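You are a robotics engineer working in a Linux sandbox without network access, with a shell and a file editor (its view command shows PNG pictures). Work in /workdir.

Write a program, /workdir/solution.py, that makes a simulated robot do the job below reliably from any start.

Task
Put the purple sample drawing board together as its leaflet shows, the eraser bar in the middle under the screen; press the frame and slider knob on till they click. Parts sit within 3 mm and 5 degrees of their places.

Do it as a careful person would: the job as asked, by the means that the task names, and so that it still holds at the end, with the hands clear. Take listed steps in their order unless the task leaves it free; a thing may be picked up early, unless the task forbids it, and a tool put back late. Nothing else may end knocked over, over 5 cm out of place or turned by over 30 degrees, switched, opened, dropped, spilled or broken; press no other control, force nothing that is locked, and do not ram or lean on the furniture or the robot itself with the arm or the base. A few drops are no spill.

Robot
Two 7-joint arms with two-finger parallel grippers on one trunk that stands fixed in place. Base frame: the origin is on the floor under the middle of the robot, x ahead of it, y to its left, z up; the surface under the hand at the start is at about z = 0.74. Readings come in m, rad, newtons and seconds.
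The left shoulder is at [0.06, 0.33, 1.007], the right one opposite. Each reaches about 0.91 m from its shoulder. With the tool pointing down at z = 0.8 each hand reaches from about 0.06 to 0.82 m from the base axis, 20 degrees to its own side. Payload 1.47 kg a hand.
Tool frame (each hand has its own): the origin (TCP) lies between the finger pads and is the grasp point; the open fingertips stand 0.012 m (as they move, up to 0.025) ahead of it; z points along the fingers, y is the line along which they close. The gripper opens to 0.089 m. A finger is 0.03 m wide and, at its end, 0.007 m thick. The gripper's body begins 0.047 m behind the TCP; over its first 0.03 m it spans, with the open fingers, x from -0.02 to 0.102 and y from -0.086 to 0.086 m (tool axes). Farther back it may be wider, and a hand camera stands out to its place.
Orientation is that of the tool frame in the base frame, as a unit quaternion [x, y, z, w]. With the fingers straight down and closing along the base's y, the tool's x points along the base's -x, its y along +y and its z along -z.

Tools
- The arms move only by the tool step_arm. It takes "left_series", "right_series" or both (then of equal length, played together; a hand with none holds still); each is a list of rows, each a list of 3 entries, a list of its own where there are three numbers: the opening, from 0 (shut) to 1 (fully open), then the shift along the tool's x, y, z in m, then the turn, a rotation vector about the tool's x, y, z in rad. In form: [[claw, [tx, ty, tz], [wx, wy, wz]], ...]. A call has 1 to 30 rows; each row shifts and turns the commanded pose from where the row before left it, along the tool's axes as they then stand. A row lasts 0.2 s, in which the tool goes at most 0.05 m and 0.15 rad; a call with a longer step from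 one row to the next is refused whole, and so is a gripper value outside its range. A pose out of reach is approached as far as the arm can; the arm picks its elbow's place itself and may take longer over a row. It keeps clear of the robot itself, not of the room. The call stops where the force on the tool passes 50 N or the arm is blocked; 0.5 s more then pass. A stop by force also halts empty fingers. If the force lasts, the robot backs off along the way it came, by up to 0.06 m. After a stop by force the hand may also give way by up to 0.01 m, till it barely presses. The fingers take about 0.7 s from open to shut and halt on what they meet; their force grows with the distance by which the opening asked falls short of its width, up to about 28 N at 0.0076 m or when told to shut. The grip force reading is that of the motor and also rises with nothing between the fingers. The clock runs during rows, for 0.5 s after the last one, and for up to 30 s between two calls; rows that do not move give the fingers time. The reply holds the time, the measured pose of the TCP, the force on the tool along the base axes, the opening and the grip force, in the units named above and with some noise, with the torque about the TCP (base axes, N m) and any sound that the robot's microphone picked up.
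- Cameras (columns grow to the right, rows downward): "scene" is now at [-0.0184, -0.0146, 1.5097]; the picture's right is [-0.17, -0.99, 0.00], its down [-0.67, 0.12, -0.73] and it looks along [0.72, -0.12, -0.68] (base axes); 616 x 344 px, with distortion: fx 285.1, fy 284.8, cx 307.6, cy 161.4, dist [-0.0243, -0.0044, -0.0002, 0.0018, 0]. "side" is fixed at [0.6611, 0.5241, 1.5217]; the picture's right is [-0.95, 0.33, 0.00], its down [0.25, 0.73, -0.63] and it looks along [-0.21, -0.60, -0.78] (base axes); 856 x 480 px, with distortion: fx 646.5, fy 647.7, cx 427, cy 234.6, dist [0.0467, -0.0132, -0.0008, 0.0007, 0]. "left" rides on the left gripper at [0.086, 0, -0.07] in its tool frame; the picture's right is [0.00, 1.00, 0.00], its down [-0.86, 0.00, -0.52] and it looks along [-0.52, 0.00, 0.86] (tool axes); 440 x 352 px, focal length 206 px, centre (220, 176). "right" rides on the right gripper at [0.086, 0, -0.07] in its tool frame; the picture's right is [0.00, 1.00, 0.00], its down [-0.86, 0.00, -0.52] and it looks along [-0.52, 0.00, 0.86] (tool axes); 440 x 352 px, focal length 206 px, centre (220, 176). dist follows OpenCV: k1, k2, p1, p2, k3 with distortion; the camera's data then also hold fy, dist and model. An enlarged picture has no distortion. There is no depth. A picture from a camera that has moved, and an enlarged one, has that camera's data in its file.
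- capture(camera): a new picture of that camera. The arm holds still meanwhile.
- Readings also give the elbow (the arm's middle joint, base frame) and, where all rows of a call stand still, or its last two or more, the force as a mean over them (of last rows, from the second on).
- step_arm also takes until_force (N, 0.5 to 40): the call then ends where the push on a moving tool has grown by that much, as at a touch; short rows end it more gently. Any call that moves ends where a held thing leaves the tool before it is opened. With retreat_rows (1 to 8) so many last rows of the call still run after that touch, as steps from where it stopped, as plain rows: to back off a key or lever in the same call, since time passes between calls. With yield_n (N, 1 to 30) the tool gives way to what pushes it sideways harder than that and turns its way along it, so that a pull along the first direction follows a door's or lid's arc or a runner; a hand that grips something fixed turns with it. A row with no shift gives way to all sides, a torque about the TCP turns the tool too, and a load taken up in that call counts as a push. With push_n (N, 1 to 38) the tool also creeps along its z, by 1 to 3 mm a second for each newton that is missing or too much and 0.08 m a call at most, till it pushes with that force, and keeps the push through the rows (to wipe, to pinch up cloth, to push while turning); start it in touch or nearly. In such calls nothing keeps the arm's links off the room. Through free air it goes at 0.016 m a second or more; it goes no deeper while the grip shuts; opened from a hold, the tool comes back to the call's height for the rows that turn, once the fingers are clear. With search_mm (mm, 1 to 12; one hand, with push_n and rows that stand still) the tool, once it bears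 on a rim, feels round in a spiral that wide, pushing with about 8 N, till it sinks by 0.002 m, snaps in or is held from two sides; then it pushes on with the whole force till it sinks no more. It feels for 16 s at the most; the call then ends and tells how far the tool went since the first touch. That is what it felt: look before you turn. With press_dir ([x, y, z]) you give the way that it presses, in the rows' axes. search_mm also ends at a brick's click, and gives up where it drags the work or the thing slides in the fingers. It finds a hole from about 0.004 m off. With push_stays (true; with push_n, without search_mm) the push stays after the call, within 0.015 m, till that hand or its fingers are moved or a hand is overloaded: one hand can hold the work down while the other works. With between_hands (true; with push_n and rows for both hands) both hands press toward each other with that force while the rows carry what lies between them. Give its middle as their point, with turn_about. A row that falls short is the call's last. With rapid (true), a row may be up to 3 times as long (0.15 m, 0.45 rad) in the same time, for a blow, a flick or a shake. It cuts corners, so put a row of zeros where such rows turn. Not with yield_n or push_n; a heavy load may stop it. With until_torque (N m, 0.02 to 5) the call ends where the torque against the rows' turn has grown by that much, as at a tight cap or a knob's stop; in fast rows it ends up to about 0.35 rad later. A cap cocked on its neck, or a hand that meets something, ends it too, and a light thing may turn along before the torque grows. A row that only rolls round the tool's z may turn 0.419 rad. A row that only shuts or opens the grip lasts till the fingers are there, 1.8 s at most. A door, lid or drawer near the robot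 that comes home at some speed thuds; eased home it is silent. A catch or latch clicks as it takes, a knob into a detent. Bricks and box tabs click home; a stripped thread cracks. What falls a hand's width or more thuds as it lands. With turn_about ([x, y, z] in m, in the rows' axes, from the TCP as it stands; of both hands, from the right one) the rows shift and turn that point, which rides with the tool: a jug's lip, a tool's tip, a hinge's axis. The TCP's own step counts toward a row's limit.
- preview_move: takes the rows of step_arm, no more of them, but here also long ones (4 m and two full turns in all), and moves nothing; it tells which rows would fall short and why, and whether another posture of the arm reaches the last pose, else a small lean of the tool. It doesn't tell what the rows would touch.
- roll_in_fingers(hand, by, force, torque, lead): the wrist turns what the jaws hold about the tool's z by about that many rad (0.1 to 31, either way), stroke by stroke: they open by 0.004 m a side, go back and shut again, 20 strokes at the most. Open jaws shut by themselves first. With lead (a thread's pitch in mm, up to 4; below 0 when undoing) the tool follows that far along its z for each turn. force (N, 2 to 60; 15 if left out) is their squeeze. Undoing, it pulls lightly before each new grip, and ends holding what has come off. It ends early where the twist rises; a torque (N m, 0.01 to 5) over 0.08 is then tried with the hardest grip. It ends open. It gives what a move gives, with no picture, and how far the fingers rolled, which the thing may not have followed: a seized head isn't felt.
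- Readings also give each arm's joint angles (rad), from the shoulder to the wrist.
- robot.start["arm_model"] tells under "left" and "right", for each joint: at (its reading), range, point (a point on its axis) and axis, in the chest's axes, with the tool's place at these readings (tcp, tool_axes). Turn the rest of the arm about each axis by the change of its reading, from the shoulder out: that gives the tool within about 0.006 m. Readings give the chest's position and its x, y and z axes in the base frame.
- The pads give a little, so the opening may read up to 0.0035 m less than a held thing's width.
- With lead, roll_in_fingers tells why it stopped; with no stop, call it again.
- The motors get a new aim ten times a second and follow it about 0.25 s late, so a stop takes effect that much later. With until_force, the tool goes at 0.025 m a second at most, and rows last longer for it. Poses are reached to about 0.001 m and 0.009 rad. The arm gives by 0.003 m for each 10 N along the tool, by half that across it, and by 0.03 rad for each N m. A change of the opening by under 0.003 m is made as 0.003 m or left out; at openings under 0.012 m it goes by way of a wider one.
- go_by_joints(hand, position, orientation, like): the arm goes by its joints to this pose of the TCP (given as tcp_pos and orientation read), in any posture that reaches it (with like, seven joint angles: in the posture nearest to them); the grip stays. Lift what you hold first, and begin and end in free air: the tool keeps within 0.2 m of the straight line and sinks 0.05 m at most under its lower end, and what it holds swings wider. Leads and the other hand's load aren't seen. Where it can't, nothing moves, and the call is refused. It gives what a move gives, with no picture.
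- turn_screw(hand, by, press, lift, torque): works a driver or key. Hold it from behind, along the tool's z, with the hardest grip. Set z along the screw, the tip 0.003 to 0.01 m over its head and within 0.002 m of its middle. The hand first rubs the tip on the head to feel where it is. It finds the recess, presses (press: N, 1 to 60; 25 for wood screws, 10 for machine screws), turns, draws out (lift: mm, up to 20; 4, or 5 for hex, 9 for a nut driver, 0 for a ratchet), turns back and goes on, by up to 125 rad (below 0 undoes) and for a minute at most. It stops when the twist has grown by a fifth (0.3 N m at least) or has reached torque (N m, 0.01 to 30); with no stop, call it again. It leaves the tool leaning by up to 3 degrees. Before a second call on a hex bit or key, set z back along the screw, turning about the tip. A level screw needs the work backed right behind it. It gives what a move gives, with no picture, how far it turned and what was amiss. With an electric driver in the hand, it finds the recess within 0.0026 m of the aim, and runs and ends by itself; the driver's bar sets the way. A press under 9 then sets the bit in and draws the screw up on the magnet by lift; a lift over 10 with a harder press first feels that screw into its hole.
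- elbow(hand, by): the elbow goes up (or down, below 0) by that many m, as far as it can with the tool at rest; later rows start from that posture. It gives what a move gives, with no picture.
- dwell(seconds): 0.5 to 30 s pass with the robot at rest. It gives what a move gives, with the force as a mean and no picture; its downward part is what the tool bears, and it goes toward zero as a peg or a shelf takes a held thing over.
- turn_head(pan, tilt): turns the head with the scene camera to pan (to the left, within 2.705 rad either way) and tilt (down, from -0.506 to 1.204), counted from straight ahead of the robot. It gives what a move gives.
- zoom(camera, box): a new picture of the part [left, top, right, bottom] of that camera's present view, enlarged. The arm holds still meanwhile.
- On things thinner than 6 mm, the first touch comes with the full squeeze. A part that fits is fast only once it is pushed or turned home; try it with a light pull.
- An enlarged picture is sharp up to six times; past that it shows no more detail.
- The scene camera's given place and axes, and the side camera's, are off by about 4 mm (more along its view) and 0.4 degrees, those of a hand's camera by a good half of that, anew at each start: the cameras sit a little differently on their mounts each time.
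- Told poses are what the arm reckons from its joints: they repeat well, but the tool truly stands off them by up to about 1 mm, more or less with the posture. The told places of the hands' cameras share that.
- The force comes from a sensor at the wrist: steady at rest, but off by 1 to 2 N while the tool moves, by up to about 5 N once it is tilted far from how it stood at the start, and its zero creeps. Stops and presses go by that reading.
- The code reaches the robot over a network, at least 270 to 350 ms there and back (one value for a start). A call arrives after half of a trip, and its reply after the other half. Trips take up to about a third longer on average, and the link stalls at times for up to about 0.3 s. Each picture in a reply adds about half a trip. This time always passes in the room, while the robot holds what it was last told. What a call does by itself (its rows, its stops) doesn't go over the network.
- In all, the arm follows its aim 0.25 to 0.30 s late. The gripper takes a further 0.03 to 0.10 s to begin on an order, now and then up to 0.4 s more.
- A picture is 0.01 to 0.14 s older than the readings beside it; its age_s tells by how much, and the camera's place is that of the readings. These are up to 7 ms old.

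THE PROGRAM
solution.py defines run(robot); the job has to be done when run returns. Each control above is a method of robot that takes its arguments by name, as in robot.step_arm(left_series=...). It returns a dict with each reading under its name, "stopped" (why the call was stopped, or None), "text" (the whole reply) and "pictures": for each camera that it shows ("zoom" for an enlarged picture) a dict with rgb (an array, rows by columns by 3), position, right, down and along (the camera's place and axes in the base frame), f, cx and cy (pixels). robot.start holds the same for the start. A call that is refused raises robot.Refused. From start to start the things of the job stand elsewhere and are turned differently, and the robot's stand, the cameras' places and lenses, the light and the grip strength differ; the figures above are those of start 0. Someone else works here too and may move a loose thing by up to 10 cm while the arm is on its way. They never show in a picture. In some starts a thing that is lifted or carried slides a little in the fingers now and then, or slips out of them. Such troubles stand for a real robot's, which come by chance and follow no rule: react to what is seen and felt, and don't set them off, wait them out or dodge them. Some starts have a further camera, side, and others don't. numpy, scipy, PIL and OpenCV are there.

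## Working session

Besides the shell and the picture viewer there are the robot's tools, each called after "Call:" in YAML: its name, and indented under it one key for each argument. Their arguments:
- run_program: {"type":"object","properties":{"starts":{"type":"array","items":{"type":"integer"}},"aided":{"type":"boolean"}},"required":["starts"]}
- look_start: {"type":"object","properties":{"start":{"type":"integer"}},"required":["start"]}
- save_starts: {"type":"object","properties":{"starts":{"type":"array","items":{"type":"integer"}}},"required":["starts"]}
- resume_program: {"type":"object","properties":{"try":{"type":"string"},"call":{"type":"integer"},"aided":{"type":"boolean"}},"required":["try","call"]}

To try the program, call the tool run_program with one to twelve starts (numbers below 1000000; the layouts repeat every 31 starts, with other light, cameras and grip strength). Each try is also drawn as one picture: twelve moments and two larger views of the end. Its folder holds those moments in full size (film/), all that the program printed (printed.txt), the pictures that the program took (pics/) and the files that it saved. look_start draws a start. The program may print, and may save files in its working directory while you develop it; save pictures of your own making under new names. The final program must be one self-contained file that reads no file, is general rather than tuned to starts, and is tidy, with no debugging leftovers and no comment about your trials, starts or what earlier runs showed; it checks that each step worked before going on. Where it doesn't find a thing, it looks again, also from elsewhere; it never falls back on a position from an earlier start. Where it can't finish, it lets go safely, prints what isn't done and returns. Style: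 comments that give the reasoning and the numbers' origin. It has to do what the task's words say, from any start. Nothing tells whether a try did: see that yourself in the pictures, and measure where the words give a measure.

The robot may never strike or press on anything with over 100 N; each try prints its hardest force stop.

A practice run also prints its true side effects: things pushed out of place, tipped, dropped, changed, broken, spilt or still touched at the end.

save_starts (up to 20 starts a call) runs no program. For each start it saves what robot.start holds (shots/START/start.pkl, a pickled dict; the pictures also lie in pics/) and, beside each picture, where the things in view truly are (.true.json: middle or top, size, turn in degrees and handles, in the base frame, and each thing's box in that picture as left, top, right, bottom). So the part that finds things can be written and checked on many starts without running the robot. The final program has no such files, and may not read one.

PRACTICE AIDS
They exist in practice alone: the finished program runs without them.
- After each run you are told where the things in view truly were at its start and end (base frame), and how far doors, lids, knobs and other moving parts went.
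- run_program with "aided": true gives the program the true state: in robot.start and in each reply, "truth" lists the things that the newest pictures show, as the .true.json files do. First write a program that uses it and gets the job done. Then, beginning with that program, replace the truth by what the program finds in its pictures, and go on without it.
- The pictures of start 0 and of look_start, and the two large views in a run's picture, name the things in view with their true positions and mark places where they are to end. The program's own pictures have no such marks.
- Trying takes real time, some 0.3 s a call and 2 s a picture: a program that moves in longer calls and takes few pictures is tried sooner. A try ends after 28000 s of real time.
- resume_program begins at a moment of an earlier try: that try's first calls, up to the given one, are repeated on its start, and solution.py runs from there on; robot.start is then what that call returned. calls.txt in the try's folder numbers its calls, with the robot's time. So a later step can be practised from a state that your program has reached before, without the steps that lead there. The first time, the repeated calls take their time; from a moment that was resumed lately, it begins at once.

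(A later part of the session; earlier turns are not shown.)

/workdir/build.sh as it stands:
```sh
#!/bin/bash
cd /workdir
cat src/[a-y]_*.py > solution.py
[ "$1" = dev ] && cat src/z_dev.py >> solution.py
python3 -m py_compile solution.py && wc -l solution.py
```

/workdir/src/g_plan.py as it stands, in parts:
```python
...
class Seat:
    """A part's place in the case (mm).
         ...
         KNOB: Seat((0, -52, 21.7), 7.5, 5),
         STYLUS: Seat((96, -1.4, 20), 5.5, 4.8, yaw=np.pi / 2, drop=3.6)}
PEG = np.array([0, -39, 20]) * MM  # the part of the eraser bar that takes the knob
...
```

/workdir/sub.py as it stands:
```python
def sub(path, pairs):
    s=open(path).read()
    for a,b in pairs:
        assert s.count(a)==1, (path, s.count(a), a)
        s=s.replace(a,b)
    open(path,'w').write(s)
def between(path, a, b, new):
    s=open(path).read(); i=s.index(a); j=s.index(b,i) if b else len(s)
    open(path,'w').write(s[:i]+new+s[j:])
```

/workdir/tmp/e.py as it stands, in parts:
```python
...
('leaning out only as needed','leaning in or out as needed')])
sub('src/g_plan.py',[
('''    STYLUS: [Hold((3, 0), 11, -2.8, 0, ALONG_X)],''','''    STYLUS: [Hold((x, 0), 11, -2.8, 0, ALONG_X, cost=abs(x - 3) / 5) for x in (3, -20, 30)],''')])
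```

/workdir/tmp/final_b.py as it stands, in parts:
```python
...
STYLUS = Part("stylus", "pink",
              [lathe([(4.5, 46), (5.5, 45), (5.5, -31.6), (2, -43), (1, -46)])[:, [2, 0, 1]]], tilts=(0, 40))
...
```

```bash
cd /workdir && python - <<'E'
from sub import sub
sub('src/g_plan.py',[("         STYLUS: Seat((96, -1.4, 20), 5.5, 4.8, yaw=np.pi / 2, drop=3.6)}",
"         # The fingertips meet the case about as high as the round stylus would meet its rim, off\n"
"         # which it rolls in by itself. So it is let go there too, and the next look tells.\n"
"         STYLUS: Seat((96, -1.4, 20), 5.5, 6.5, yaw=np.pi / 2, drop=3.6)}")])
E
./build.sh && awk 'length>120' solution.py | wc -l && wc -l solution.py && python -m pyflakes solution.py 2>&1 | head; python -c "import solution" && cp solution.py tmp/final_c.py; diff tmp/final_b.py tmp/final_c.py; grep -n "open(\|pickle\|truth" solution.py
```

```text
1859 solution.py
0
1859 solution.py
python3.13: No module named pyflakes
1102c1102
<          SCREEN: Seat((0, 8, 12), 8, 6.8, drop=6),
---
>          SCREEN: Seat((0, 8, 12), 8, 7.5, drop=6),
1108c1108,1110
<          STYLUS: Seat((96, -1.4, 20), 5.5, 4.8, yaw=np.pi / 2, drop=3.6)}
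---
>          # The fingertips meet the case about as high as the round stylus would meet its rim, off
>          # which it rolls in by itself. So it is let go there too, and the next look tells.
>          STYLUS: Seat((96, -1.4, 20), 5.5, 6.5, yaw=np.pi / 2, drop=3.6)}
1117c1119,1120
<     part. best: how far ahead of the pads' middle the spot should be; ahead, the camera sees more.
---
>     part. aheads: how far ahead of the pads' middle the spot may be, and best: where it should be;
>     ahead, the camera sees more.
1120c1123
<     def __init__(self, spot, width, lowest, top, yaws, best=0, cost=0.0, rolls=(0,)):
---
>     def __init__(self, spot, width, lowest, top, yaws, best=0, cost=0.0, rolls=(0,), aheads=(-11, -6, 0, 7)):
1125c1128
<         for pitch, roll, ahead in itertools.product([*PITCHES, *STEEP_PITCHES], np.array(rolls) * DEG, (-11, -6, 0, 7)):
---
>         for pitch, roll, ahead in itertools.product([*PITCHES, *STEEP_PITCHES], np.array(rolls) * DEG, aheads):
1194c1197,1198
<     SCREEN: [Hold((0, 0), 58, 2.8, 7, ALONG_X, rolls=(0, -1.5, 1.5, -3, 3, -4, 4))]
---
>     # The case's notch is just as wide as a finger: right in the middle, one could jam in it.
>     SCREEN: [Hold((0, 0), 58, 2.8, 7, ALONG_X, best=7, rolls=(0, -1.5, 1.5, -3, 3, -4, 4), aheads=(-11, -6, 7))]
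```

Call:
run_program:
  starts: [176,177,178,179,180,181,182,183,184,201,205,206]

```text
start 176: the program ran to its end; ended at 700 s after 420 calls; force stops 0; side effects: none; picture: runs/047_start176/film.png
truly, at the start (base frame, m): drawing board case middle [0.607, 0.11, 0.75], turned -90.0 degrees; eraser bar middle [0.626, 0.345, 0.768], turned -6.0 degrees; screen panel middle [0.716, 0.336, 0.76], turned -96.0 degrees; round shape stamp middle [0.757, 0.212, 0.751], turned -159.0 degrees; square shape stamp middle [0.757, 0.125, 0.751], turned 30.0 degrees; triangle shape stamp middle [0.472, 0.136, 0.751], turned 78.0 degrees; drawing stylus middle [0.555, 0.353, 0.761], turned -96.0 degrees; screen frame middle [0.511, -0.14, 0.748], turned -172.0 degrees; slider knob middle [0.674, -0.059, 0.747], turned -146.0 degrees; parts rest middle [0.646, 0.343, 0.75], turned -96.0 degrees; capital a sign letter middle [0.575, 0.495, 0.765], turned 170.0 degrees; capital h sign letter middle [0.66, 0.47, 0.765], turned -82.0 degrees; capital h sign letter middle [0.56, 0.58, 0.765], turned -78.0 degrees; capital b sign letter middle [0.645, 0.545, 0.765], turned -110.0 degrees; ring case middle [0.44, -0.395, 0.753], turned -80.0 degrees
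truly, at the end (base frame, m): drawing board case middle [0.607, 0.112, 0.75], turned -90.0 degrees; eraser bar middle [0.594, 0.111, 0.757], turned -90.0 degrees; screen panel middle [0.615, 0.112, 0.756], turned -90.0 degrees; round shape stamp middle [0.571, 0.208, 0.764], turned 112.0 degrees; square shape stamp middle [0.606, 0.208, 0.764], turned 0.0 degrees; triangle shape stamp middle [0.638, 0.211, 0.764], turned 30.0 degrees; drawing stylus middle [0.606, 0.016, 0.76], turned 0.0 degrees; screen frame middle [0.615, 0.112, 0.761], turned 90.0 degrees; slider knob middle [0.555, 0.111, 0.769], turned 124.0 degrees; pink birthday box front wall middle [0.318, -0.61, 0.741], turned to -0.0 degrees (shut 90.0, open 0.0); pink birthday box left front ear middle [0.318, -0.503, 0.741], turned to -0.0 degrees (shut 90.0, open 0.0); pink birthday box wall top middle [0.289, -0.61, 0.741], turned to -0.0 degrees (shut 90.0, open 0.0); pink birthday box inner wall middle [0.261, -0.61, 0.741], turned to -0.0 degrees (shut 90.0, open 0.0); pink birthday box middle [0.411, -0.61, 0.741], turned -90.0 degrees; pink birthday box left side middle [0.41, -0.503, 0.741], turned to -0.0 degrees (shut 90.0, open 0.0); pink birthday box right front ear middle [0.318, -0.717, 0.741], turned to -0.0 degrees (shut 90.0, open 0.0)
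truly, parts that move: pink birthday box front wall turns from 90 (shut) to 0 (open) degrees: -0 at the start, -0 to -0 on the way, -0 at the end; pink birthday box left front ear turns from 90 (shut) to 0 (open) degrees: -0 at the start, -0 to -0 on the way, -0 at the end; pink birthday box wall top turns from 90 (shut) to 0 (open) degrees: -0 at the start, -0 to -0 on the way, -0 at the end; pink birthday box inner wall turns from 90 (shut) to 0 (open) degrees: -0 at the start, -0 to -0 on the way, -0 at the end; pink birthday box left side turns from 90 (shut) to 0 (open) degrees: -0 at the start, -0 to -0 on the way, -0 at the end; pink birthday box right front ear turns from 90 (shut) to 0 (open) degrees: -0 at the start, -0 to -0 on the way, -0 at the end; pink birthday box left back ear turns from 90 (shut) to 0 (open) degrees: 0 at the start, 0 to 0 on the way, 0 at the end
The drawing board is put together.

start 177: the program ran to its end; ended at 711 s after 439 calls; force stops 0; side effects: none; picture: runs/047_start177/film.png
truly, at the start (base frame, m): drawing board case middle [0.628, 0.088, 0.75], turned 1.0 degrees; eraser bar middle [0.498, 0.359, 0.752], turned -118.0 degrees; screen panel middle [0.727, 0.309, 0.76], turned -95.0 degrees; round shape stamp middle [0.815, -0.082, 0.751], turned -93.0 degrees; square shape stamp middle [0.768, -0.082, 0.751], turned 117.0 degrees; triangle shape stamp middle [0.696, -0.179, 0.751], turned -171.0 degrees; drawing stylus middle [0.567, 0.323, 0.761], turned -95.0 degrees; screen frame middle [0.639, -0.08, 0.748], turned 10.0 degrees; slider knob middle [0.622, -0.255, 0.747], turned -116.0 degrees; pink birthday box left front ear middle [0.368, -0.553, 0.741], turned to -0.0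 degrees (shut 90.0, open 0.0); pink birthday box left side middle [0.46, -0.553, 0.741], turned to -0.0 degrees (shut 90.0, open 0.0); pink birthday box front wall middle [0.368, -0.66, 0.741], turned to -0.0 degrees (shut 90.0, open 0.0); pink birthday box wall top middle [0.339, -0.66, 0.741], turned to -0.0 degrees (shut 90.0, open 0.0); pink birthday box inner wall middle [0.311, -0.66, 0.741], turned to -0.0 degrees (shut 90.0, open 0.0); pink birthday box middle [0.46, -0.66, 0.741], turned -90.0 degrees; ring case middle [0.49, -0.445, 0.753], turned -80.0 degrees
truly, at the end (base frame, m): drawing board case middle [0.625, 0.088, 0.75], turned 1.0 degrees; eraser bar middle [0.625, 0.075, 0.757], turned 1.0 degrees; screen panel middle [0.626, 0.096, 0.756], turned 1.0 degrees; round shape stamp middle [0.53, 0.051, 0.764], turned -92.0 degrees; square shape stamp middle [0.53, 0.086, 0.764], turned 91.0 degrees; triangle shape stamp middle [0.526, 0.118, 0.764], turned 120.0 degrees; drawing stylus middle [0.721, 0.088, 0.76], turned 91.0 degrees; screen frame middle [0.625, 0.096, 0.761], turned 1.0 degrees; slider knob middle [0.626, 0.036, 0.769], turned -100.0 degrees; pink birthday box left front ear middle [0.368, -0.553, 0.741], turned to -0.0 degrees (shut 90.0, open 0.0); pink birthday box wall top middle [0.339, -0.66, 0.741], turned to -0.0 degrees (shut 90.0, open 0.0); pink birthday box inner wall middle [0.311, -0.66, 0.741], turned to -0.0 degrees (shut 90.0, open 0.0); pink birthday box front wall middle [0.368, -0.66, 0.741], turned to -0.0 degrees (shut 90.0, open 0.0); pink birthday box left side middle [0.46, -0.553, 0.741], turned to -0.0 degrees (shut 90.0, open 0.0); pink birthday box middle [0.46, -0.66, 0.741], turned -90.0 degrees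; ring case middle [0.49, -0.445, 0.753], turned -80.0 degrees
truly, parts that move: pink birthday box left front ear turns from 90 (shut) to 0 (open) degrees: -0 at the start, -0 to -0 on the way, -0 at the end; pink birthday box left side turns from 90 (shut) to 0 (open) degrees: -0 at the start, -0 to -0 on the way, -0 at the end; pink birthday box front wall turns from 90 (shut) to 0 (open) degrees: -0 at the start, -0 to -0 on the way, -0 at the end; pink birthday box wall top turns from 90 (shut) to 0 (open) degrees: -0 at the start, -0 to -0 on the way, -0 at the end; pink birthday box inner wall turns from 90 (shut) to 0 (open) degrees: -0 at the start, -0 to -0 on the way, -0 at the end; pink birthday box left lid wing turns from 90 (shut) to 0 (open) degrees: 0 at the start, 0 to 0 on the way, 0 at the end; pink birthday box left back ear turns from 90 (shut) to 0 (open) degrees: 0 at the start, 0 to 0 on the way, 0 at the end
The drawing board is put together.

start 178: the program ran to its end; ended at 867 s after 496 calls; force stops 0; side effects: none; picture: runs/047_start178/film.png
truly, at the start (base frame, m): drawing board case middle [0.607, 0.01, 0.75], turned -90.0 degrees; eraser bar middle [0.485, 0.13, 0.752], turned 4.0 degrees; screen panel middle [0.711, 0.247, 0.76], turned -82.0 degrees; round shape stamp middle [0.739, -0.115, 0.751], turned -18.0 degrees; square shape stamp middle [0.648, -0.233, 0.751], turned -148.0 degrees; triangle shape stamp middle [0.71, -0.059, 0.751], turned -99.0 degrees; drawing stylus middle [0.551, 0.225, 0.761], turned -82.0 degrees; screen frame middle [0.511, -0.234, 0.748], turned 73.0 degrees; slider knob middle [0.723, 0.017, 0.747], turned -159.0 degrees; capital a sign letter middle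 [0.575, 0.395, 0.765], turned 170.0 degrees; parts rest middle [0.641, 0.238, 0.75], turned -82.0 degrees; capital h sign letter middle [0.66, 0.37, 0.765], turned -82.0 degrees; capital h sign letter middle [0.56, 0.48, 0.765], turned -78.0 degrees; capital b sign letter middle [0.645, 0.445, 0.765], turned -110.0 degrees; capital p sign letter middle [0.73, 0.435, 0.765], turned -165.0 degrees; capital t sign letter middle [0.555, 0.57, 0.765], turned -125.0 degrees
truly, at the end (base frame, m): drawing board case middle [0.606, 0.012, 0.75], turned -90.0 degrees; eraser bar middle [0.593, 0.012, 0.757], turned -90.0 degrees; screen panel middle [0.614, 0.012, 0.756], turned -90.0 degrees; round shape stamp middle [0.571, 0.108, 0.764], turned -42.0 degrees; square shape stamp middle [0.605, 0.108, 0.764], turned -180.0 degrees; triangle shape stamp middle [0.643, 0.108, 0.764], turned -90.0 degrees; drawing stylus middle [0.605, -0.084, 0.76], turned 0.0 degrees; screen frame middle [0.614, 0.012, 0.761], turned 90.0 degrees; slider knob middle [0.554, 0.012, 0.769], turned -128.0 degrees; pink birthday box left front ear middle [0.318, -0.603, 0.741], turned to -0.0 degrees (shut 90.0, open 0.0); pink birthday box left side middle [0.411, -0.603, 0.741], turned to -0.0 degrees (shut 90.0, open 0.0); ring case middle [0.44, -0.495, 0.753], turned -80.0 degrees; pink birthday box front wall middle [0.318, -0.71, 0.741], turned to -0.0 degrees (shut 90.0, open 0.0); pink birthday box wall top middle [0.289, -0.71, 0.741], turned to -0.0 degrees (shut 90.0, open 0.0); pink birthday box inner wall middle [0.261, -0.71, 0.741], turned to -0.0 degrees (shut 90.0, open 0.0); pink birthday box middle [0.411, -0.71, 0.741], turned -90.0 degrees
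truly, parts that move: pink birthday box left front ear turns from 90 (shut) to 0 (open) degrees: -0 at the start, -0 to -0 on the way, -0 at the end; pink birthday box left side turns from 90 (shut) to 0 (open) degrees: -0 at the start, -0 to -0 on the way, -0 at the end; pink birthday box front wall turns from 90 (shut) to 0 (open) degrees: -0 at the start, -0 to -0 on the way, -0 at the end; pink birthday box wall top turns from 90 (shut) to 0 (open) degrees: -0 at the start, -0 to -0 on the way, -0 at the end; pink birthday box inner wall turns from 90 (shut) to 0 (open) degrees: -0 at the start, -0 to -0 on the way, -0 at the end; pink birthday box left back ear turns from 90 (shut) to 0 (open) degrees: 0 at the start, 0 to 0 on the way, 0 at the end; pink birthday box left lid wing turns from 90 (shut) to 0 (open) degrees: 0 at the start, 0 to 0 on the way, 0 at the end
eraser bar: it is no longer where it was
triangle stamp: the case is not where it was
The drawing board is put together.

start 179: the program ran to its end; ended at 693 s after 427 calls; force stops 0; side effects: none; picture: runs/047_start179/film.png
truly, at the start (base frame, m): drawing board case middle [0.52, 0.013, 0.75], turned 179.0 degrees; eraser bar middle [0.484, 0.286, 0.752], turned -41.0 degrees; screen panel middle [0.723, 0.281, 0.76], turned -88.0 degrees; round shape stamp middle [0.675, 0.129, 0.751], turned -103.0 degrees; square shape stamp middle [0.612, 0.15, 0.751], turned 70.0 degrees; triangle shape stamp middle [0.731, -0.072, 0.751], turned -155.0 degrees; drawing stylus middle [0.562, 0.277, 0.761], turned -88.0 degrees; screen frame middle [0.548, -0.174, 0.748], turned -156.0 degrees; slider knob middle [0.688, 0.022, 0.747], turned -10.0 degrees; parts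 rest middle [0.653, 0.279, 0.75], turned -88.0 degrees; capital a sign letter middle [0.575, 0.445, 0.765], turned 170.0 degrees; ring case middle [0.44, -0.445, 0.753], turned -80.0 degrees; capital h sign letter middle [0.66, 0.42, 0.765], turned -82.0 degrees; capital h sign letter middle [0.56, 0.53, 0.765], turned -78.0 degrees
truly, at the end (base frame, m): drawing board case middle [0.522, 0.013, 0.75], turned 179.0 degrees; eraser bar middle [0.521, 0.026, 0.757], turned 179.0 degrees; screen panel middle [0.521, 0.005, 0.756], turned -1.0 degrees; round shape stamp middle [0.618, 0.048, 0.764], turned 151.0 degrees; square shape stamp middle [0.618, 0.013, 0.764], turned 0.0 degrees; triangle shape stamp middle [0.617, -0.025, 0.764], turned 179.0 degrees; drawing stylus middle [0.426, 0.015, 0.76], turned -90.0 degrees; screen frame middle [0.522, 0.005, 0.761], turned 180.0 degrees; slider knob middle [0.521, 0.065, 0.769], turned -115.0 degrees; pink birthday box left front ear middle [0.318, -0.553, 0.741], turned to -0.0 degrees (shut 90.0, open 0.0); pink birthday box left side middle [0.41, -0.553, 0.741], turned to -0.0 degrees (shut 90.0, open 0.0); pink birthday box front wall middle [0.318, -0.66, 0.741], turned to -0.0 degrees (shut 90.0, open 0.0); pink birthday box wall top middle [0.289, -0.66, 0.741], turned to -0.0 degrees (shut 90.0, open 0.0); pink birthday box inner wall middle [0.261, -0.66, 0.741], turned to -0.0 degrees (shut 90.0, open 0.0); pink birthday box middle [0.41, -0.66, 0.741], turned -90.0 degrees; ring case middle [0.44, -0.445, 0.753], turned -80.0 degrees
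truly, parts that move: pink birthday box left front ear turns from 90 (shut) to 0 (open) degrees: -0 at the start, -0 to -0 on the way, -0 at the end; pink birthday box left side turns from 90 (shut) to 0 (open) degrees: -0 at the start, -0 to -0 on the way, -0 at the end; pink birthday box front wall turns from 90 (shut) to 0 (open) degrees: -0 at the start, -0 to -0 on the way, -0 at the end; pink birthday box wall top turns from 90 (shut) to 0 (open) degrees: -0 at the start, -0 to -0 on the way, -0 at the end; pink birthday box inner wall turns from 90 (shut) to 0 (open) degrees: -0 at the start, -0 to -0 on the way, -0 at the end; pink birthday box left back ear turns from 90 (shut) to 0 (open) degrees: 0 at the start, 0 to 0 on the way, 0 at the end; pink birthday box left lid wing turns from 90 (shut) to 0 (open) degrees: 0 at the start, 0 to 0 on the way, 0 at the end
The drawing board is put together.

start 180: the program ran to its end; ended at 760 s after 473 calls; force stops 0; side effects: none; picture: runs/047_start180/film.png
truly, at the start (base frame, m): drawing board case middle [0.553, -0.063, 0.75], turned 167.0 degrees; eraser bar middle [0.514, 0.181, 0.752], turned 178.0 degrees; screen panel middle [0.764, 0.184, 0.76], turned -97.0 degrees; round shape stamp middle [0.746, -0.04, 0.751], turned -104.0 degrees; square shape stamp middle [0.718, -0.173, 0.751], turned 4.0 degrees; triangle shape stamp middle [0.723, -0.095, 0.751], turned -164.0 degrees; drawing stylus middle [0.604, 0.204, 0.761], turned -97.0 degrees; screen frame middle [0.755, -0.321, 0.748], turned -96.0 degrees; slider knob middle [0.709, 0.084, 0.747], turned 18.0 degrees; capital a sign letter middle [0.625, 0.345, 0.765], turned 170.0 degrees; parts rest middle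 [0.695, 0.192, 0.75], turned -97.0 degrees; capital h sign letter middle [0.61, 0.43, 0.765], turned -78.0 degrees; capital h sign letter middle [0.71, 0.32, 0.765], turned -82.0 degrees; capital b sign letter middle [0.695, 0.395, 0.765], turned -110.0 degrees
truly, at the end (base frame, m): drawing board case middle [0.556, -0.064, 0.75], turned 166.0 degrees; eraser bar middle [0.559, -0.051, 0.757], turned 166.0 degrees; screen panel middle [0.555, -0.072, 0.756], turned 166.0 degrees; round shape stamp middle [0.658, -0.052, 0.764], turned -88.0 degrees; square shape stamp middle [0.65, -0.085, 0.764], turned -14.0 degrees; triangle shape stamp middle [0.641, -0.122, 0.764], turned 167.0 degrees; drawing stylus middle [0.463, -0.04, 0.76], turned -104.0 degrees; screen frame middle [0.555, -0.072, 0.761], turned -14.0 degrees; slider knob middle [0.568, -0.013, 0.769], turned -70.0 degrees; pink birthday box left front ear middle [0.368, -0.653, 0.741], turned to -0.0 degrees (shut 90.0, open 0.0); ring case middle [0.49, -0.545, 0.753], turned -80.0 degrees; pink birthday box left side middle [0.461, -0.653, 0.741], turned to -0.0 degrees (shut 90.0, open 0.0); pink birthday box wall top middle [0.339, -0.76, 0.741], turned to -0.0 degrees (shut 90.0, open 0.0); pink birthday box inner wall middle [0.311, -0.76, 0.741], turned to -0.0 degrees (shut 90.0, open 0.0); pink birthday box front wall middle [0.368, -0.76, 0.741], turned to -0.0 degrees (shut 90.0, open 0.0); pink birthday box middle [0.461, -0.76, 0.741], turned -90.0 degrees
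truly, parts that move: pink birthday box left front ear turns from 90 (shut) to 0 (open) degrees: -0 at the start, -0 to -0 on the way, -0 at the end; pink birthday box left side turns from 90 (shut) to 0 (open) degrees: -0 at the start, -0 to -0 on the way, -0 at the end; pink birthday box wall top turns from 90 (shut) to 0 (open) degrees: -0 at the start, -0 to -0 on the way, -0 at the end; pink birthday box inner wall turns from 90 (shut) to 0 (open) degrees: -0 at the start, -0 to -0 on the way, -0 at the end; pink birthday box front wall turns from 90 (shut) to 0 (open) degrees: -0 at the start, -0 to -0 on the way, -0 at the end; pink birthday box left lid wing turns from 90 (shut) to 0 (open) degrees: 0 at the start, 0 to 0 on the way, 0 at the end; pink birthday box left back ear turns from 90 (shut) to 0 (open) degrees: 0 at the start, 0 to 0 on the way, 0 at the end
frame: it is no longer where it was
The drawing board is put together.

start 181: the program ran to its end; ended at 859 s after 488 calls; force stops 0; side effects: none; picture: runs/047_start181/film.png
truly, at the start (base frame, m): drawing board case middle [0.659, -0.079, 0.75], turned 85.0 degrees; eraser bar middle [0.674, 0.179, 0.769], turned -9.0 degrees; screen panel middle [0.746, 0.147, 0.76], turned -96.0 degrees; round shape stamp middle [0.851, 0.206, 0.751], turned 0.0 degrees; square shape stamp middle [0.568, -0.256, 0.751], turned 60.0 degrees; triangle shape stamp middle [0.517, 0.114, 0.751], turned -161.0 degrees; drawing stylus middle [0.586, 0.163, 0.761], turned -96.0 degrees; screen frame middle [0.624, -0.386, 0.748], turned -99.0 degrees; slider knob middle [0.796, -0.056, 0.747], turned -116.0 degrees; capital a sign letter middle [0.625, 0.295, 0.765],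 turned 170.0 degrees; capital h sign letter middle [0.61, 0.38, 0.765], turned -78.0 degrees; parts rest middle [0.677, 0.154, 0.75], turned -96.0 degrees; capital h sign letter middle [0.71, 0.27, 0.765], turned -82.0 degrees; capital b sign letter middle [0.695, 0.345, 0.765], turned -110.0 degrees
truly, at the end (base frame, m): drawing board case middle [0.658, -0.085, 0.75], turned 84.0 degrees; eraser bar middle [0.67, -0.085, 0.757], turned 84.0 degrees; screen panel middle [0.65, -0.084, 0.756], turned -96.0 degrees; round shape stamp middle [0.684, -0.184, 0.764], turned -21.0 degrees; square shape stamp middle [0.65, -0.18, 0.764], turned 174.0 degrees; triangle shape stamp middle [0.617, -0.18, 0.764], turned -156.0 degrees; drawing stylus middle [0.668, 0.011, 0.76], turned 174.0 degrees; screen frame middle [0.65, -0.084, 0.761], turned -96.0 degrees; slider knob middle [0.709, -0.089, 0.769], turned -149.0 degrees; ring case middle [0.49, -0.595, 0.753], turned -80.0 degrees; pink birthday box left front ear middle [0.368, -0.703, 0.741], turned to -0.0 degrees (shut 90.0, open 0.0); pink birthday box left side middle [0.461, -0.703, 0.741], turned to -0.0 degrees (shut 90.0, open 0.0); pink birthday box wall top middle [0.339, -0.81, 0.741], turned to -0.0 degrees (shut 90.0, open 0.0); pink birthday box inner wall middle [0.311, -0.81, 0.741], turned to -0.0 degrees (shut 90.0, open 0.0); capital r sign letter middle [0.6, 0.57, 0.765], turned -30.0 degrees; pink birthday box front wall middle [0.368, -0.81, 0.741], turned to -0.0 degrees (shut 90.0, open 0.0)
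truly, parts that move: pink birthday box left front ear turns from 90 (shut) to 0 (open) degrees: -0 at the start, -0 to -0 on the way, -0 at the end; pink birthday box left side turns from 90 (shut) to 0 (open) degrees: -0 at the start, -0 to -0 on the way, -0 at the end; pink birthday box wall top turns from 90 (shut) to 0 (open) degrees: -0 at the start, -0 to -0 on the way, -0 at the end; pink birthday box inner wall turns from 90 (shut) to 0 (open) degrees: -0 at the start, -0 to -0 on the way, -0 at the end; pink birthday box front wall turns from 90 (shut) to 0 (open) degrees: -0 at the start, -0 to -0 on the way, -0 at the end; pink birthday box left back ear turns from 90 (shut) to 0 (open) degrees: 0 at the start, 0 to 0 on the way, 0 at the end; pink birthday box left lid wing turns from 90 (shut) to 0 (open) degrees: 0 at the start, 0 to 0 on the way, 0 at the end; pink birthday box back wall turns from 90 (shut) to 0 (open) degrees: -0 at the start, -0 to -0 on the way, -0 at the end
frame: it is no longer where it was
frame: stopped in row 6 (right hand): the held thing left the tool; the commanded pose is now the measured one
The drawing board is put together.

start 182: the program ran to its end; ended at 716 s after 442 calls; force stops 0; side effects: none; picture: runs/047_start182/film.png
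truly, at the start (base frame, m): drawing board case middle [0.519, 0.083, 0.75], turned -150.0 degrees; eraser bar middle [0.657, 0.344, 0.767], turned -23.0 degrees; screen panel middle [0.746, 0.352, 0.76], turned -73.0 degrees; round shape stamp middle [0.738, 0.035, 0.751], turned 36.0 degrees; square shape stamp middle [0.728, 0.102, 0.751], turned 80.0 degrees; triangle shape stamp middle [0.418, 0.244, 0.751], turned -158.0 degrees; drawing stylus middle [0.592, 0.305, 0.761], turned -73.0 degrees; screen frame middle [0.621, -0.123, 0.748], turned -6.0 degrees; slider knob middle [0.782, 0.049, 0.747], turned 4.0 degrees; capital a sign letter middle [0.625, 0.495, 0.765], turned 170.0 degrees; capital h sign letter middle [0.61, 0.58, 0.765], turned -78.0 degrees; parts rest middle [0.68, 0.332, 0.75], turned -73.0 degrees; capital h sign letter middle [0.71, 0.47, 0.765], turned -82.0 degrees; capital b sign letter middle [0.695, 0.545, 0.765], turned -110.0 degrees; capital t sign letter middle [0.605, 0.67, 0.765], turned -125.0 degrees; capital p sign letter middle [0.78, 0.535, 0.765], turned -165.0 degrees
truly, at the end (base frame, m): drawing board case middle [0.521, 0.085, 0.75], turned -150.0 degrees; eraser bar middle [0.514, 0.097, 0.757], turned -150.0 degrees; screen panel middle [0.525, 0.078, 0.756], turned 30.0 degrees; round shape stamp middle [0.586, 0.165, 0.764], turned -11.0 degrees; square shape stamp middle [0.604, 0.134, 0.764], turned 30.0 degrees; triangle shape stamp middle [0.617, 0.105, 0.764], turned 90.0 degrees; drawing stylus middle [0.437, 0.039, 0.76], turned -60.0 degrees; screen frame middle [0.525, 0.078, 0.761], turned 30.0 degrees; slider knob middle [0.495, 0.131, 0.769], turned -43.0 degrees; pink birthday box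 wall top middle [0.339, -0.61, 0.741], turned to -0.0 degrees (shut 90.0, open 0.0); pink birthday box inner wall middle [0.311, -0.61, 0.741], turned to -0.0 degrees (shut 90.0, open 0.0); pink birthday box front wall middle [0.368, -0.61, 0.741], turned to -0.0 degrees (shut 90.0, open 0.0); pink birthday box left front ear middle [0.368, -0.503, 0.741], turned to -0.0 degrees (shut 90.0, open 0.0); pink birthday box middle [0.46, -0.61, 0.741], turned -90.0 degrees; pink birthday box left side middle [0.46, -0.503, 0.741], turned to -0.0 degrees (shut 90.0, open 0.0); pink birthday box right front ear middle [0.368, -0.717, 0.741], turned to -0.0 degrees (shut 90.0, open 0.0)
truly, parts that move: pink birthday box wall top turns from 90 (shut) to 0 (open) degrees: -0 at the start, -0 to -0 on the way, -0 at the end; pink birthday box inner wall turns from 90 (shut) to 0 (open) degrees: -0 at the start, -0 to -0 on the way, -0 at the end; pink birthday box front wall turns from 90 (shut) to 0 (open) degrees: -0 at the start, -0 to -0 on the way, -0 at the end; pink birthday box left front ear turns from 90 (shut) to 0 (open) degrees: -0 at the start, -0 to -0 on the way, -0 at the end; pink birthday box left side turns from 90 (shut) to 0 (open) degrees: -0 at the start, -0 to -0 on the way, -0 at the end; pink birthday box right front ear turns from 90 (shut) to 0 (open) degrees: -0 at the start, -0 to -0 on the way, -0 at the end; pink birthday box left back ear turns from 90 (shut) to 0 (open) degrees: 0 at the start, 0 to 0 on the way, 0 at the end; pink birthday box left lid wing turns from 90 (shut) to 0 (open) degrees: 0 at the start, 0 to 0 on the way, 0 at the end
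The drawing board is put together.

start 183: the program ran to its end; ended at 837 s after 493 calls; force stops 0; side effects: none; picture: runs/047_start183/film.png
truly, at the start (base frame, m): drawing board case middle [0.679, 0.026, 0.75], turned -92.0 degrees; eraser bar middle [0.675, 0.278, 0.768], turned 161.0 degrees; screen panel middle [0.746, 0.293, 0.76], turned -95.0 degrees; round shape stamp middle [0.787, -0.013, 0.751], turned -136.0 degrees; square shape stamp middle [0.768, 0.178, 0.751], turned -69.0 degrees; triangle shape stamp middle [0.798, 0.113, 0.751], turned 64.0 degrees; drawing stylus middle [0.586, 0.307, 0.761], turned -95.0 degrees; screen frame middle [0.55, -0.224, 0.748], turned -61.0 degrees; slider knob middle [0.605, 0.185, 0.747], turned -58.0 degrees; capital a sign letter middle [0.625, 0.445, 0.765], turned 170.0 degrees; parts rest middle [0.676, 0.299, 0.75], turned -95.0 degrees; capital h sign letter middle [0.71, 0.42, 0.765], turned -82.0 degrees; capital h sign letter middle [0.61, 0.53, 0.765], turned -78.0 degrees; capital b sign letter middle [0.695, 0.495, 0.765], turned -110.0 degrees; capital p sign letter middle [0.78, 0.485, 0.765], turned -165.0 degrees; capital t sign letter middle [0.605, 0.62, 0.765], turned -125.0 degrees
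truly, at the end (base frame, m): drawing board case middle [0.678, 0.025, 0.75], turned -92.0 degrees; eraser bar middle [0.665, 0.026, 0.757], turned -92.0 degrees; screen panel middle [0.686, 0.025, 0.756], turned -92.0 degrees; round shape stamp middle [0.646, 0.123, 0.764], turned 177.0 degrees; square shape stamp middle [0.68, 0.121, 0.764], turned 178.0 degrees; triangle shape stamp middle [0.712, 0.124, 0.764], turned 29.0 degrees; drawing stylus middle [0.674, -0.07, 0.761], turned -2.0 degrees; screen frame middle [0.686, 0.025, 0.761], turned 88.0 degrees; slider knob middle [0.626, 0.027, 0.769], turned -88.0 degrees; pink birthday box left front ear middle [0.368, -0.553, 0.741], turned to -0.0 degrees (shut 90.0, open 0.0); pink birthday box wall top middle [0.339, -0.66, 0.741], turned to -0.0 degrees (shut 90.0, open 0.0); pink birthday box inner wall middle [0.311, -0.66, 0.741], turned to -0.0 degrees (shut 90.0, open 0.0); pink birthday box front wall middle [0.368, -0.66, 0.741], turned to -0.0 degrees (shut 90.0, open 0.0); pink birthday box left side middle [0.461, -0.553, 0.741], turned to -0.0 degrees (shut 90.0, open 0.0); pink birthday box middle [0.461, -0.66, 0.741], turned -90.0 degrees; ring case middle [0.49, -0.445, 0.753], turned -80.0 degrees
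truly, parts that move: pink birthday box left front ear turns from 90 (shut) to 0 (open) degrees: -0 at the start, -0 to -0 on the way, -0 at the end; pink birthday box wall top turns from 90 (shut) to 0 (open) degrees: -0 at the start, -0 to -0 on the way, -0 at the end; pink birthday box inner wall turns from 90 (shut) to 0 (open) degrees: -0 at the start, -0 to -0 on the way, -0 at the end; pink birthday box front wall turns from 90 (shut) to 0 (open) degrees: -0 at the start, -0 to -0 on the way, -0 at the end; pink birthday box left side turns from 90 (shut) to 0 (open) degrees: -0 at the start, -0 to -0 on the way, -0 at the end; pink birthday box left back ear turns from 90 (shut) to 0 (open) degrees: 0 at the start, 0 to 0 on the way, 0 at the end; pink birthday box left lid wing turns from 90 (shut) to 0 (open) degrees: 0 at the start, 0 to 0 on the way, 0 at the end
eraser bar: stopped in row 1 (left hand): the held thing left the tool; the commanded pose is now the measured one
square stamp: it is no longer where it was
The drawing board is put together.

start 184: the program ran to its end; ended at 797 s after 458 calls; force stops 0; side effects: none; picture: runs/047_start184/film.png
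truly, at the start (base frame, m): drawing board case middle [0.5, -0.136, 0.75], turned -179.0 degrees; eraser bar middle [0.577, 0.077, 0.762], turned -11.0 degrees; screen panel middle [0.638, 0.159, 0.76], turned -72.0 degrees; round shape stamp middle [0.67, -0.186, 0.751], turned -79.0 degrees; square shape stamp middle [0.481, -0.004, 0.751], turned 111.0 degrees; triangle shape stamp middle [0.657, -0.051, 0.751], turned 55.0 degrees; drawing stylus middle [0.485, 0.109, 0.761], turned -72.0 degrees; screen frame middle [0.643, -0.409, 0.748], turned -112.0 degrees; slider knob middle [0.558, -0.03, 0.747], turned 92.0 degrees; parts rest middle [0.571, 0.137, 0.75], turned -72.0 degrees; capital a sign letter middle [0.575, 0.295, 0.765], turned 170.0 degrees; capital h sign letter middle [0.66, 0.27, 0.765], turned -82.0 degrees; capital h sign letter middle [0.56, 0.38, 0.765], turned -78.0 degrees; capital b sign letter middle [0.645, 0.345, 0.765], turned -110.0 degrees; capital p sign letter middle [0.73, 0.335, 0.765], turned -165.0 degrees; capital t sign letter middle [0.555, 0.47, 0.765], turned -125.0 degrees
truly, at the end (base frame, m): drawing board case middle [0.504, -0.137, 0.75], turned -179.0 degrees; eraser bar middle [0.504, -0.123, 0.757], turned -179.0 degrees; screen panel middle [0.503, -0.145, 0.756], turned 1.0 degrees; round shape stamp middle [0.599, -0.099, 0.764], turned -168.0 degrees; square shape stamp middle [0.599, -0.134, 0.764], turned 91.0 degrees; triangle shape stamp middle [0.603, -0.166, 0.764], turned -59.0 degrees; drawing stylus middle [0.407, -0.137, 0.76], turned -89.0 degrees; screen frame middle [0.504, -0.145, 0.761], turned -179.0 degrees; slider knob middle [0.503, -0.084, 0.769], turned 17.0 degrees; ring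 case middle [0.44, -0.595, 0.753], turned -80.0 degrees; pink birthday box left front ear middle [0.318, -0.703, 0.741], turned to -0.0 degrees (shut 90.0, open 0.0); pink birthday box left side middle [0.411, -0.703, 0.741], turned to -0.0 degrees (shut 90.0, open 0.0); capital r sign letter middle [0.55, 0.57, 0.765], turned -30.0 degrees; capital t sign letter middle [0.555, 0.47, 0.765], turned -125.0 degrees; pink birthday box left back ear middle [0.502, -0.703, 0.741], turned to 0.0 degrees (shut 90.0, open 0.0); capital y sign letter middle [0.555, 0.67, 0.765], turned 10.0 degrees
truly, parts that move: pink birthday box left front ear turns from 90 (shut) to 0 (open) degrees: -0 at the start, -0 to -0 on the way, -0 at the end; pink birthday box left side turns from 90 (shut) to 0 (open) degrees: -0 at the start, -0 to -0 on the way, -0 at the end; pink birthday box left back ear turns from 90 (shut) to 0 (open) degrees: 0 at the start, 0 to 0 on the way, 0 at the end; pink birthday box front wall turns from 90 (shut) to 0 (open) degrees: -0 at the start, -0 to -0 on the way, -0 at the end; pink birthday box wall top turns from 90 (shut) to 0 (open) degrees: -0 at the start, -0 to -0 on the way, -0 at the end; pink birthday box left lid wing turns from 90 (shut) to 0 (open) degrees: 0 at the start, 0 to 0 on the way, 0 at the end
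square stamp: it is no longer where it was
The drawing board is put together.

start 201: the program ran to its end; ended at 698 s after 419 calls; force stops 0; side effects: none; picture: runs/047_start201/film.png
truly, at the start (base frame, m): drawing board case middle [0.607, 0.01, 0.75], turned -90.0 degrees; eraser bar middle [0.601, 0.251, 0.768], turned -4.0 degrees; screen panel middle [0.659, 0.251, 0.76], turned -91.0 degrees; round shape stamp middle [0.729, -0.043, 0.751], turned -44.0 degrees; square shape stamp middle [0.723, 0.16, 0.751], turned 104.0 degrees; triangle shape stamp middle [0.757, 0.049, 0.751], turned 58.0 degrees; drawing stylus middle [0.498, 0.252, 0.761], turned -91.0 degrees; screen frame middle [0.545, -0.224, 0.748], turned 99.0 degrees; slider knob middle [0.486, 0.0, 0.747], turned -70.0 degrees; capital a sign letter middle [0.575, 0.395, 0.765], turned 170.0 degrees; capital h sign letter middle [0.56, 0.48, 0.765], turned -78.0 degrees; parts rest middle [0.589, 0.251, 0.75], turned -91.0 degrees; capital h sign letter middle [0.66, 0.37, 0.765], turned -82.0 degrees; capital b sign letter middle [0.645, 0.445, 0.765], turned -110.0 degrees; capital t sign letter middle [0.555, 0.57, 0.765], turned -125.0 degrees; capital p sign letter middle [0.73, 0.435, 0.765], turned -165.0 degrees
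truly, at the end (base frame, m): drawing board case middle [0.606, 0.01, 0.75], turned -89.0 degrees; eraser bar middle [0.593, 0.009, 0.757], turned -89.0 degrees; screen panel middle [0.614, 0.01, 0.756], turned -90.0 degrees; round shape stamp middle [0.569, 0.106, 0.764], turned -74.0 degrees; square shape stamp middle [0.604, 0.106, 0.764], turned 90.0 degrees; triangle shape stamp middle [0.636, 0.11, 0.764], turned 31.0 degrees; drawing stylus middle [0.607, -0.086, 0.76], turned 0.0 degrees; screen frame middle [0.614, 0.01, 0.761], turned 91.0 degrees; slider knob middle [0.554, 0.009, 0.769], turned -159.0 degrees; pink birthday box left front ear middle [0.318, -0.603, 0.741], turned to -0.0 degrees (shut 90.0, open 0.0); pink birthday box left side middle [0.41, -0.603, 0.741], turned to -0.0 degrees (shut 90.0, open 0.0); ring case middle [0.44, -0.495, 0.753], turned -80.0 degrees; pink birthday box front wall middle [0.318, -0.71, 0.741], turned to -0.0 degrees (shut 90.0, open 0.0); pink birthday box wall top middle [0.289, -0.71, 0.741], turned to -0.0 degrees (shut 90.0, open 0.0); pink birthday box inner wall middle [0.261, -0.71, 0.741], turned to -0.0 degrees (shut 90.0, open 0.0); pink birthday box middle [0.41, -0.71, 0.741], turned -90.0 degrees
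truly, parts that move: pink birthday box left front ear turns from 90 (shut) to 0 (open) degrees: -0 at the start, -0 to -0 on the way, -0 at the end; pink birthday box left side turns from 90 (shut) to 0 (open) degrees: -0 at the start, -0 to -0 on the way, -0 at the end; pink birthday box front wall turns from 90 (shut) to 0 (open) degrees: -0 at the start, -0 to -0 on the way, -0 at the end; pink birthday box wall top turns from 90 (shut) to 0 (open) degrees: -0 at the start, -0 to -0 on the way, -0 at the end; pink birthday box inner wall turns from 90 (shut) to 0 (open) degrees: -0 at the start, -0 to -0 on the way, -0 at the end; pink birthday box left back ear turns from 90 (shut) to 0 (open) degrees: 0 at the start, 0 to 0 on the way, 0 at the end
The drawing board is put together.

start 205: the program ran to its end; ended at 794 s after 458 calls; force stops 0; side effects: none; picture: runs/047_start205/film.png
truly, at the start (base frame, m): drawing board case middle [0.684, -0.012, 0.75], turned 179.0 degrees; eraser bar middle [0.579, 0.171, 0.752], turned 103.0 degrees; screen panel middle [0.765, 0.285, 0.76], turned -94.0 degrees; round shape stamp middle [0.522, 0.096, 0.751], turned -10.0 degrees; square shape stamp middle [0.707, 0.168, 0.751], turned -77.0 degrees; triangle shape stamp middle [0.463, 0.101, 0.751], turned -29.0 degrees; drawing stylus middle [0.604, 0.297, 0.761], turned -94.0 degrees; screen frame middle [0.645, -0.201, 0.748], turned -18.0 degrees; slider knob middle [0.801, -0.129, 0.747], turned 27.0 degrees; capital a sign letter middle [0.625, 0.445, 0.765], turned 170.0 degrees; parts rest middle [0.695, 0.29, 0.75], turned -94.0 degrees; capital h sign letter middle [0.71, 0.42, 0.765], turned -82.0 degrees; capital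 h sign letter middle [0.61, 0.53, 0.765], turned -78.0 degrees; capital b sign letter middle [0.695, 0.495, 0.765], turned -110.0 degrees; ring case middle [0.49, -0.445, 0.753], turned -80.0 degrees; capital p sign letter middle [0.78, 0.485, 0.765], turned -165.0 degrees
truly, at the end (base frame, m): drawing board case middle [0.684, -0.012, 0.75], turned 179.0 degrees; eraser bar middle [0.684, 0.001, 0.757], turned 178.0 degrees; screen panel middle [0.684, -0.02, 0.756], turned 179.0 degrees; round shape stamp middle [0.78, 0.022, 0.764], turned -71.0 degrees; square shape stamp middle [0.78, -0.013, 0.764], turned -91.0 degrees; triangle shape stamp middle [0.782, -0.045, 0.764], turned -61.0 degrees; drawing stylus middle [0.588, -0.009, 0.76], turned -91.0 degrees; screen frame middle [0.684, -0.02, 0.761], turned -1.0 degrees; slider knob middle [0.685, 0.04, 0.769], turned 103.0 degrees; pink birthday box left front ear middle [0.368, -0.553, 0.741], turned to -0.0 degrees (shut 90.0, open 0.0); pink birthday box wall top middle [0.339, -0.66, 0.741], turned to -0.0 degrees (shut 90.0, open 0.0); pink birthday box inner wall middle [0.311, -0.66, 0.741], turned to -0.0 degrees (shut 90.0, open 0.0); pink birthday box front wall middle [0.368, -0.66, 0.741], turned to -0.0 degrees (shut 90.0, open 0.0); pink birthday box left side middle [0.46, -0.553, 0.741], turned to -0.0 degrees (shut 90.0, open 0.0); pink birthday box middle [0.46, -0.66, 0.741], turned -90.0 degrees; ring case middle [0.49, -0.445, 0.753], turned -80.0 degrees
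truly, parts that move: pink birthday box left front ear turns from 90 (shut) to 0 (open) degrees: -0 at the start, -0 to -0 on the way, -0 at the end; pink birthday box wall top turns from 90 (shut) to 0 (open) degrees: -0 at the start, -0 to -0 on the way, -0 at the end; pink birthday box inner wall turns from 90 (shut) to 0 (open) degrees: -0 at the start, -0 to -0 on the way, -0 at the end; pink birthday box front wall turns from 90 (shut) to 0 (open) degrees: -0 at the start, -0 to -0 on the way, -0 at the end; pink birthday box left side turns from 90 (shut) to 0 (open) degrees: -0 at the start, -0 to -0 on the way, -0 at the end; pink birthday box left back ear turns from 90 (shut) to 0 (open) degrees: 0 at the start, 0 to 0 on the way, 0 at the end; pink birthday box left lid wing turns from 90 (shut) to 0 (open) degrees: 0 at the start, 0 to 0 on the way, 0 at the end
eraser bar: stopped in row 1 (right hand): the held thing left the tool; the commanded pose is now the measured one
The drawing board is put together.

start 206: the program ran to its end; ended at 810 s after 467 calls; force stops 0; side effects: none; picture: runs/047_start206/film.png
truly, at the start (base frame, m): drawing board case middle [0.616, 0.082, 0.75], turned 0.0 degrees; eraser bar middle [0.695, 0.327, 0.761], turned 4.0 degrees; screen panel middle [0.767, 0.267, 0.76], turned -85.0 degrees; round shape stamp middle [0.728, -0.06, 0.751], turned 70.0 degrees; square shape stamp middle [0.447, 0.288, 0.751], turned -143.0 degrees; triangle shape stamp middle [0.799, 0.051, 0.751], turned -39.0 degrees; drawing stylus middle [0.606, 0.253, 0.761], turned -85.0 degrees; screen frame middle [0.619, -0.126, 0.748], turned -177.0 degrees; slider knob middle [0.699, -0.251, 0.747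], turned 153.0 degrees; capital a sign letter middle [0.625, 0.445, 0.765], turned 170.0 degrees; parts rest middle [0.697, 0.261, 0.75], turned -85.0 degrees; capital h sign letter middle [0.61, 0.53, 0.765], turned -78.0 degrees; capital h sign letter middle [0.71, 0.42, 0.765], turned -82.0 degrees; capital t sign letter middle [0.605, 0.62, 0.765], turned -125.0 degrees; capital p sign letter middle [0.78, 0.485, 0.765], turned -165.0 degrees; ring case middle [0.49, -0.445, 0.753], turned -80.0 degrees
truly, at the end (base frame, m): drawing board case middle [0.613, 0.083, 0.75], turned 0.0 degrees; eraser bar middle [0.613, 0.069, 0.757], turned 0.0 degrees; screen panel middle [0.613, 0.091, 0.756], turned 0.0 degrees; round shape stamp middle [0.517, 0.047, 0.764], turned 70.0 degrees; square shape stamp middle [0.517, 0.082, 0.764], turned 180.0 degrees; triangle shape stamp middle [0.517, 0.12, 0.764], turned 0.0 degrees; drawing stylus middle [0.71, 0.082, 0.76], turned 90.0 degrees; screen frame middle [0.613, 0.091, 0.761], turned -180.0 degrees; slider knob middle [0.613, 0.03, 0.769], turned 168.0 degrees; pink birthday box left front ear middle [0.368, -0.553, 0.741], turned to -0.0 degrees (shut 90.0, open 0.0); pink birthday box wall top middle [0.339, -0.66, 0.741], turned to -0.0 degrees (shut 90.0, open 0.0); pink birthday box inner wall middle [0.311, -0.66, 0.741], turned to -0.0 degrees (shut 90.0, open 0.0); pink birthday box front wall middle [0.368, -0.66, 0.741], turned to -0.0 degrees (shut 90.0, open 0.0); pink birthday box left side middle [0.461, -0.553, 0.741], turned to -0.0 degrees (shut 90.0, open 0.0); pink birthday box middle [0.461, -0.66, 0.741], turned -90.0 degrees; ring case middle [0.49, -0.445, 0.753], turned -80.0 degrees
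truly, parts that move: pink birthday box left front ear turns from 90 (shut) to 0 (open) degrees: -0 at the start, -0 to -0 on the way, -0 at the end; pink birthday box wall top turns from 90 (shut) to 0 (open) degrees: -0 at the start, -0 to -0 on the way, -0 at the end; pink birthday box inner wall turns from 90 (shut) to 0 (open) degrees: -0 at the start, -0 to -0 on the way, -0 at the end; pink birthday box front wall turns from 90 (shut) to 0 (open) degrees: -0 at the start, -0 to -0 on the way, -0 at the end; pink birthday box left side turns from 90 (shut) to 0 (open) degrees: -0 at the start, -0 to -0 on the way, -0 at the end; pink birthday box left back ear turns from 90 (shut) to 0 (open) degrees: 0 at the start, 0 to 0 on the way, 0 at the end; pink birthday box left lid wing turns from 90 (shut) to 0 (open) degrees: 0 at the start, 0 to 0 on the way, 0 at the end
triangle stamp: it is no longer where it was
The drawing board is put together.
```

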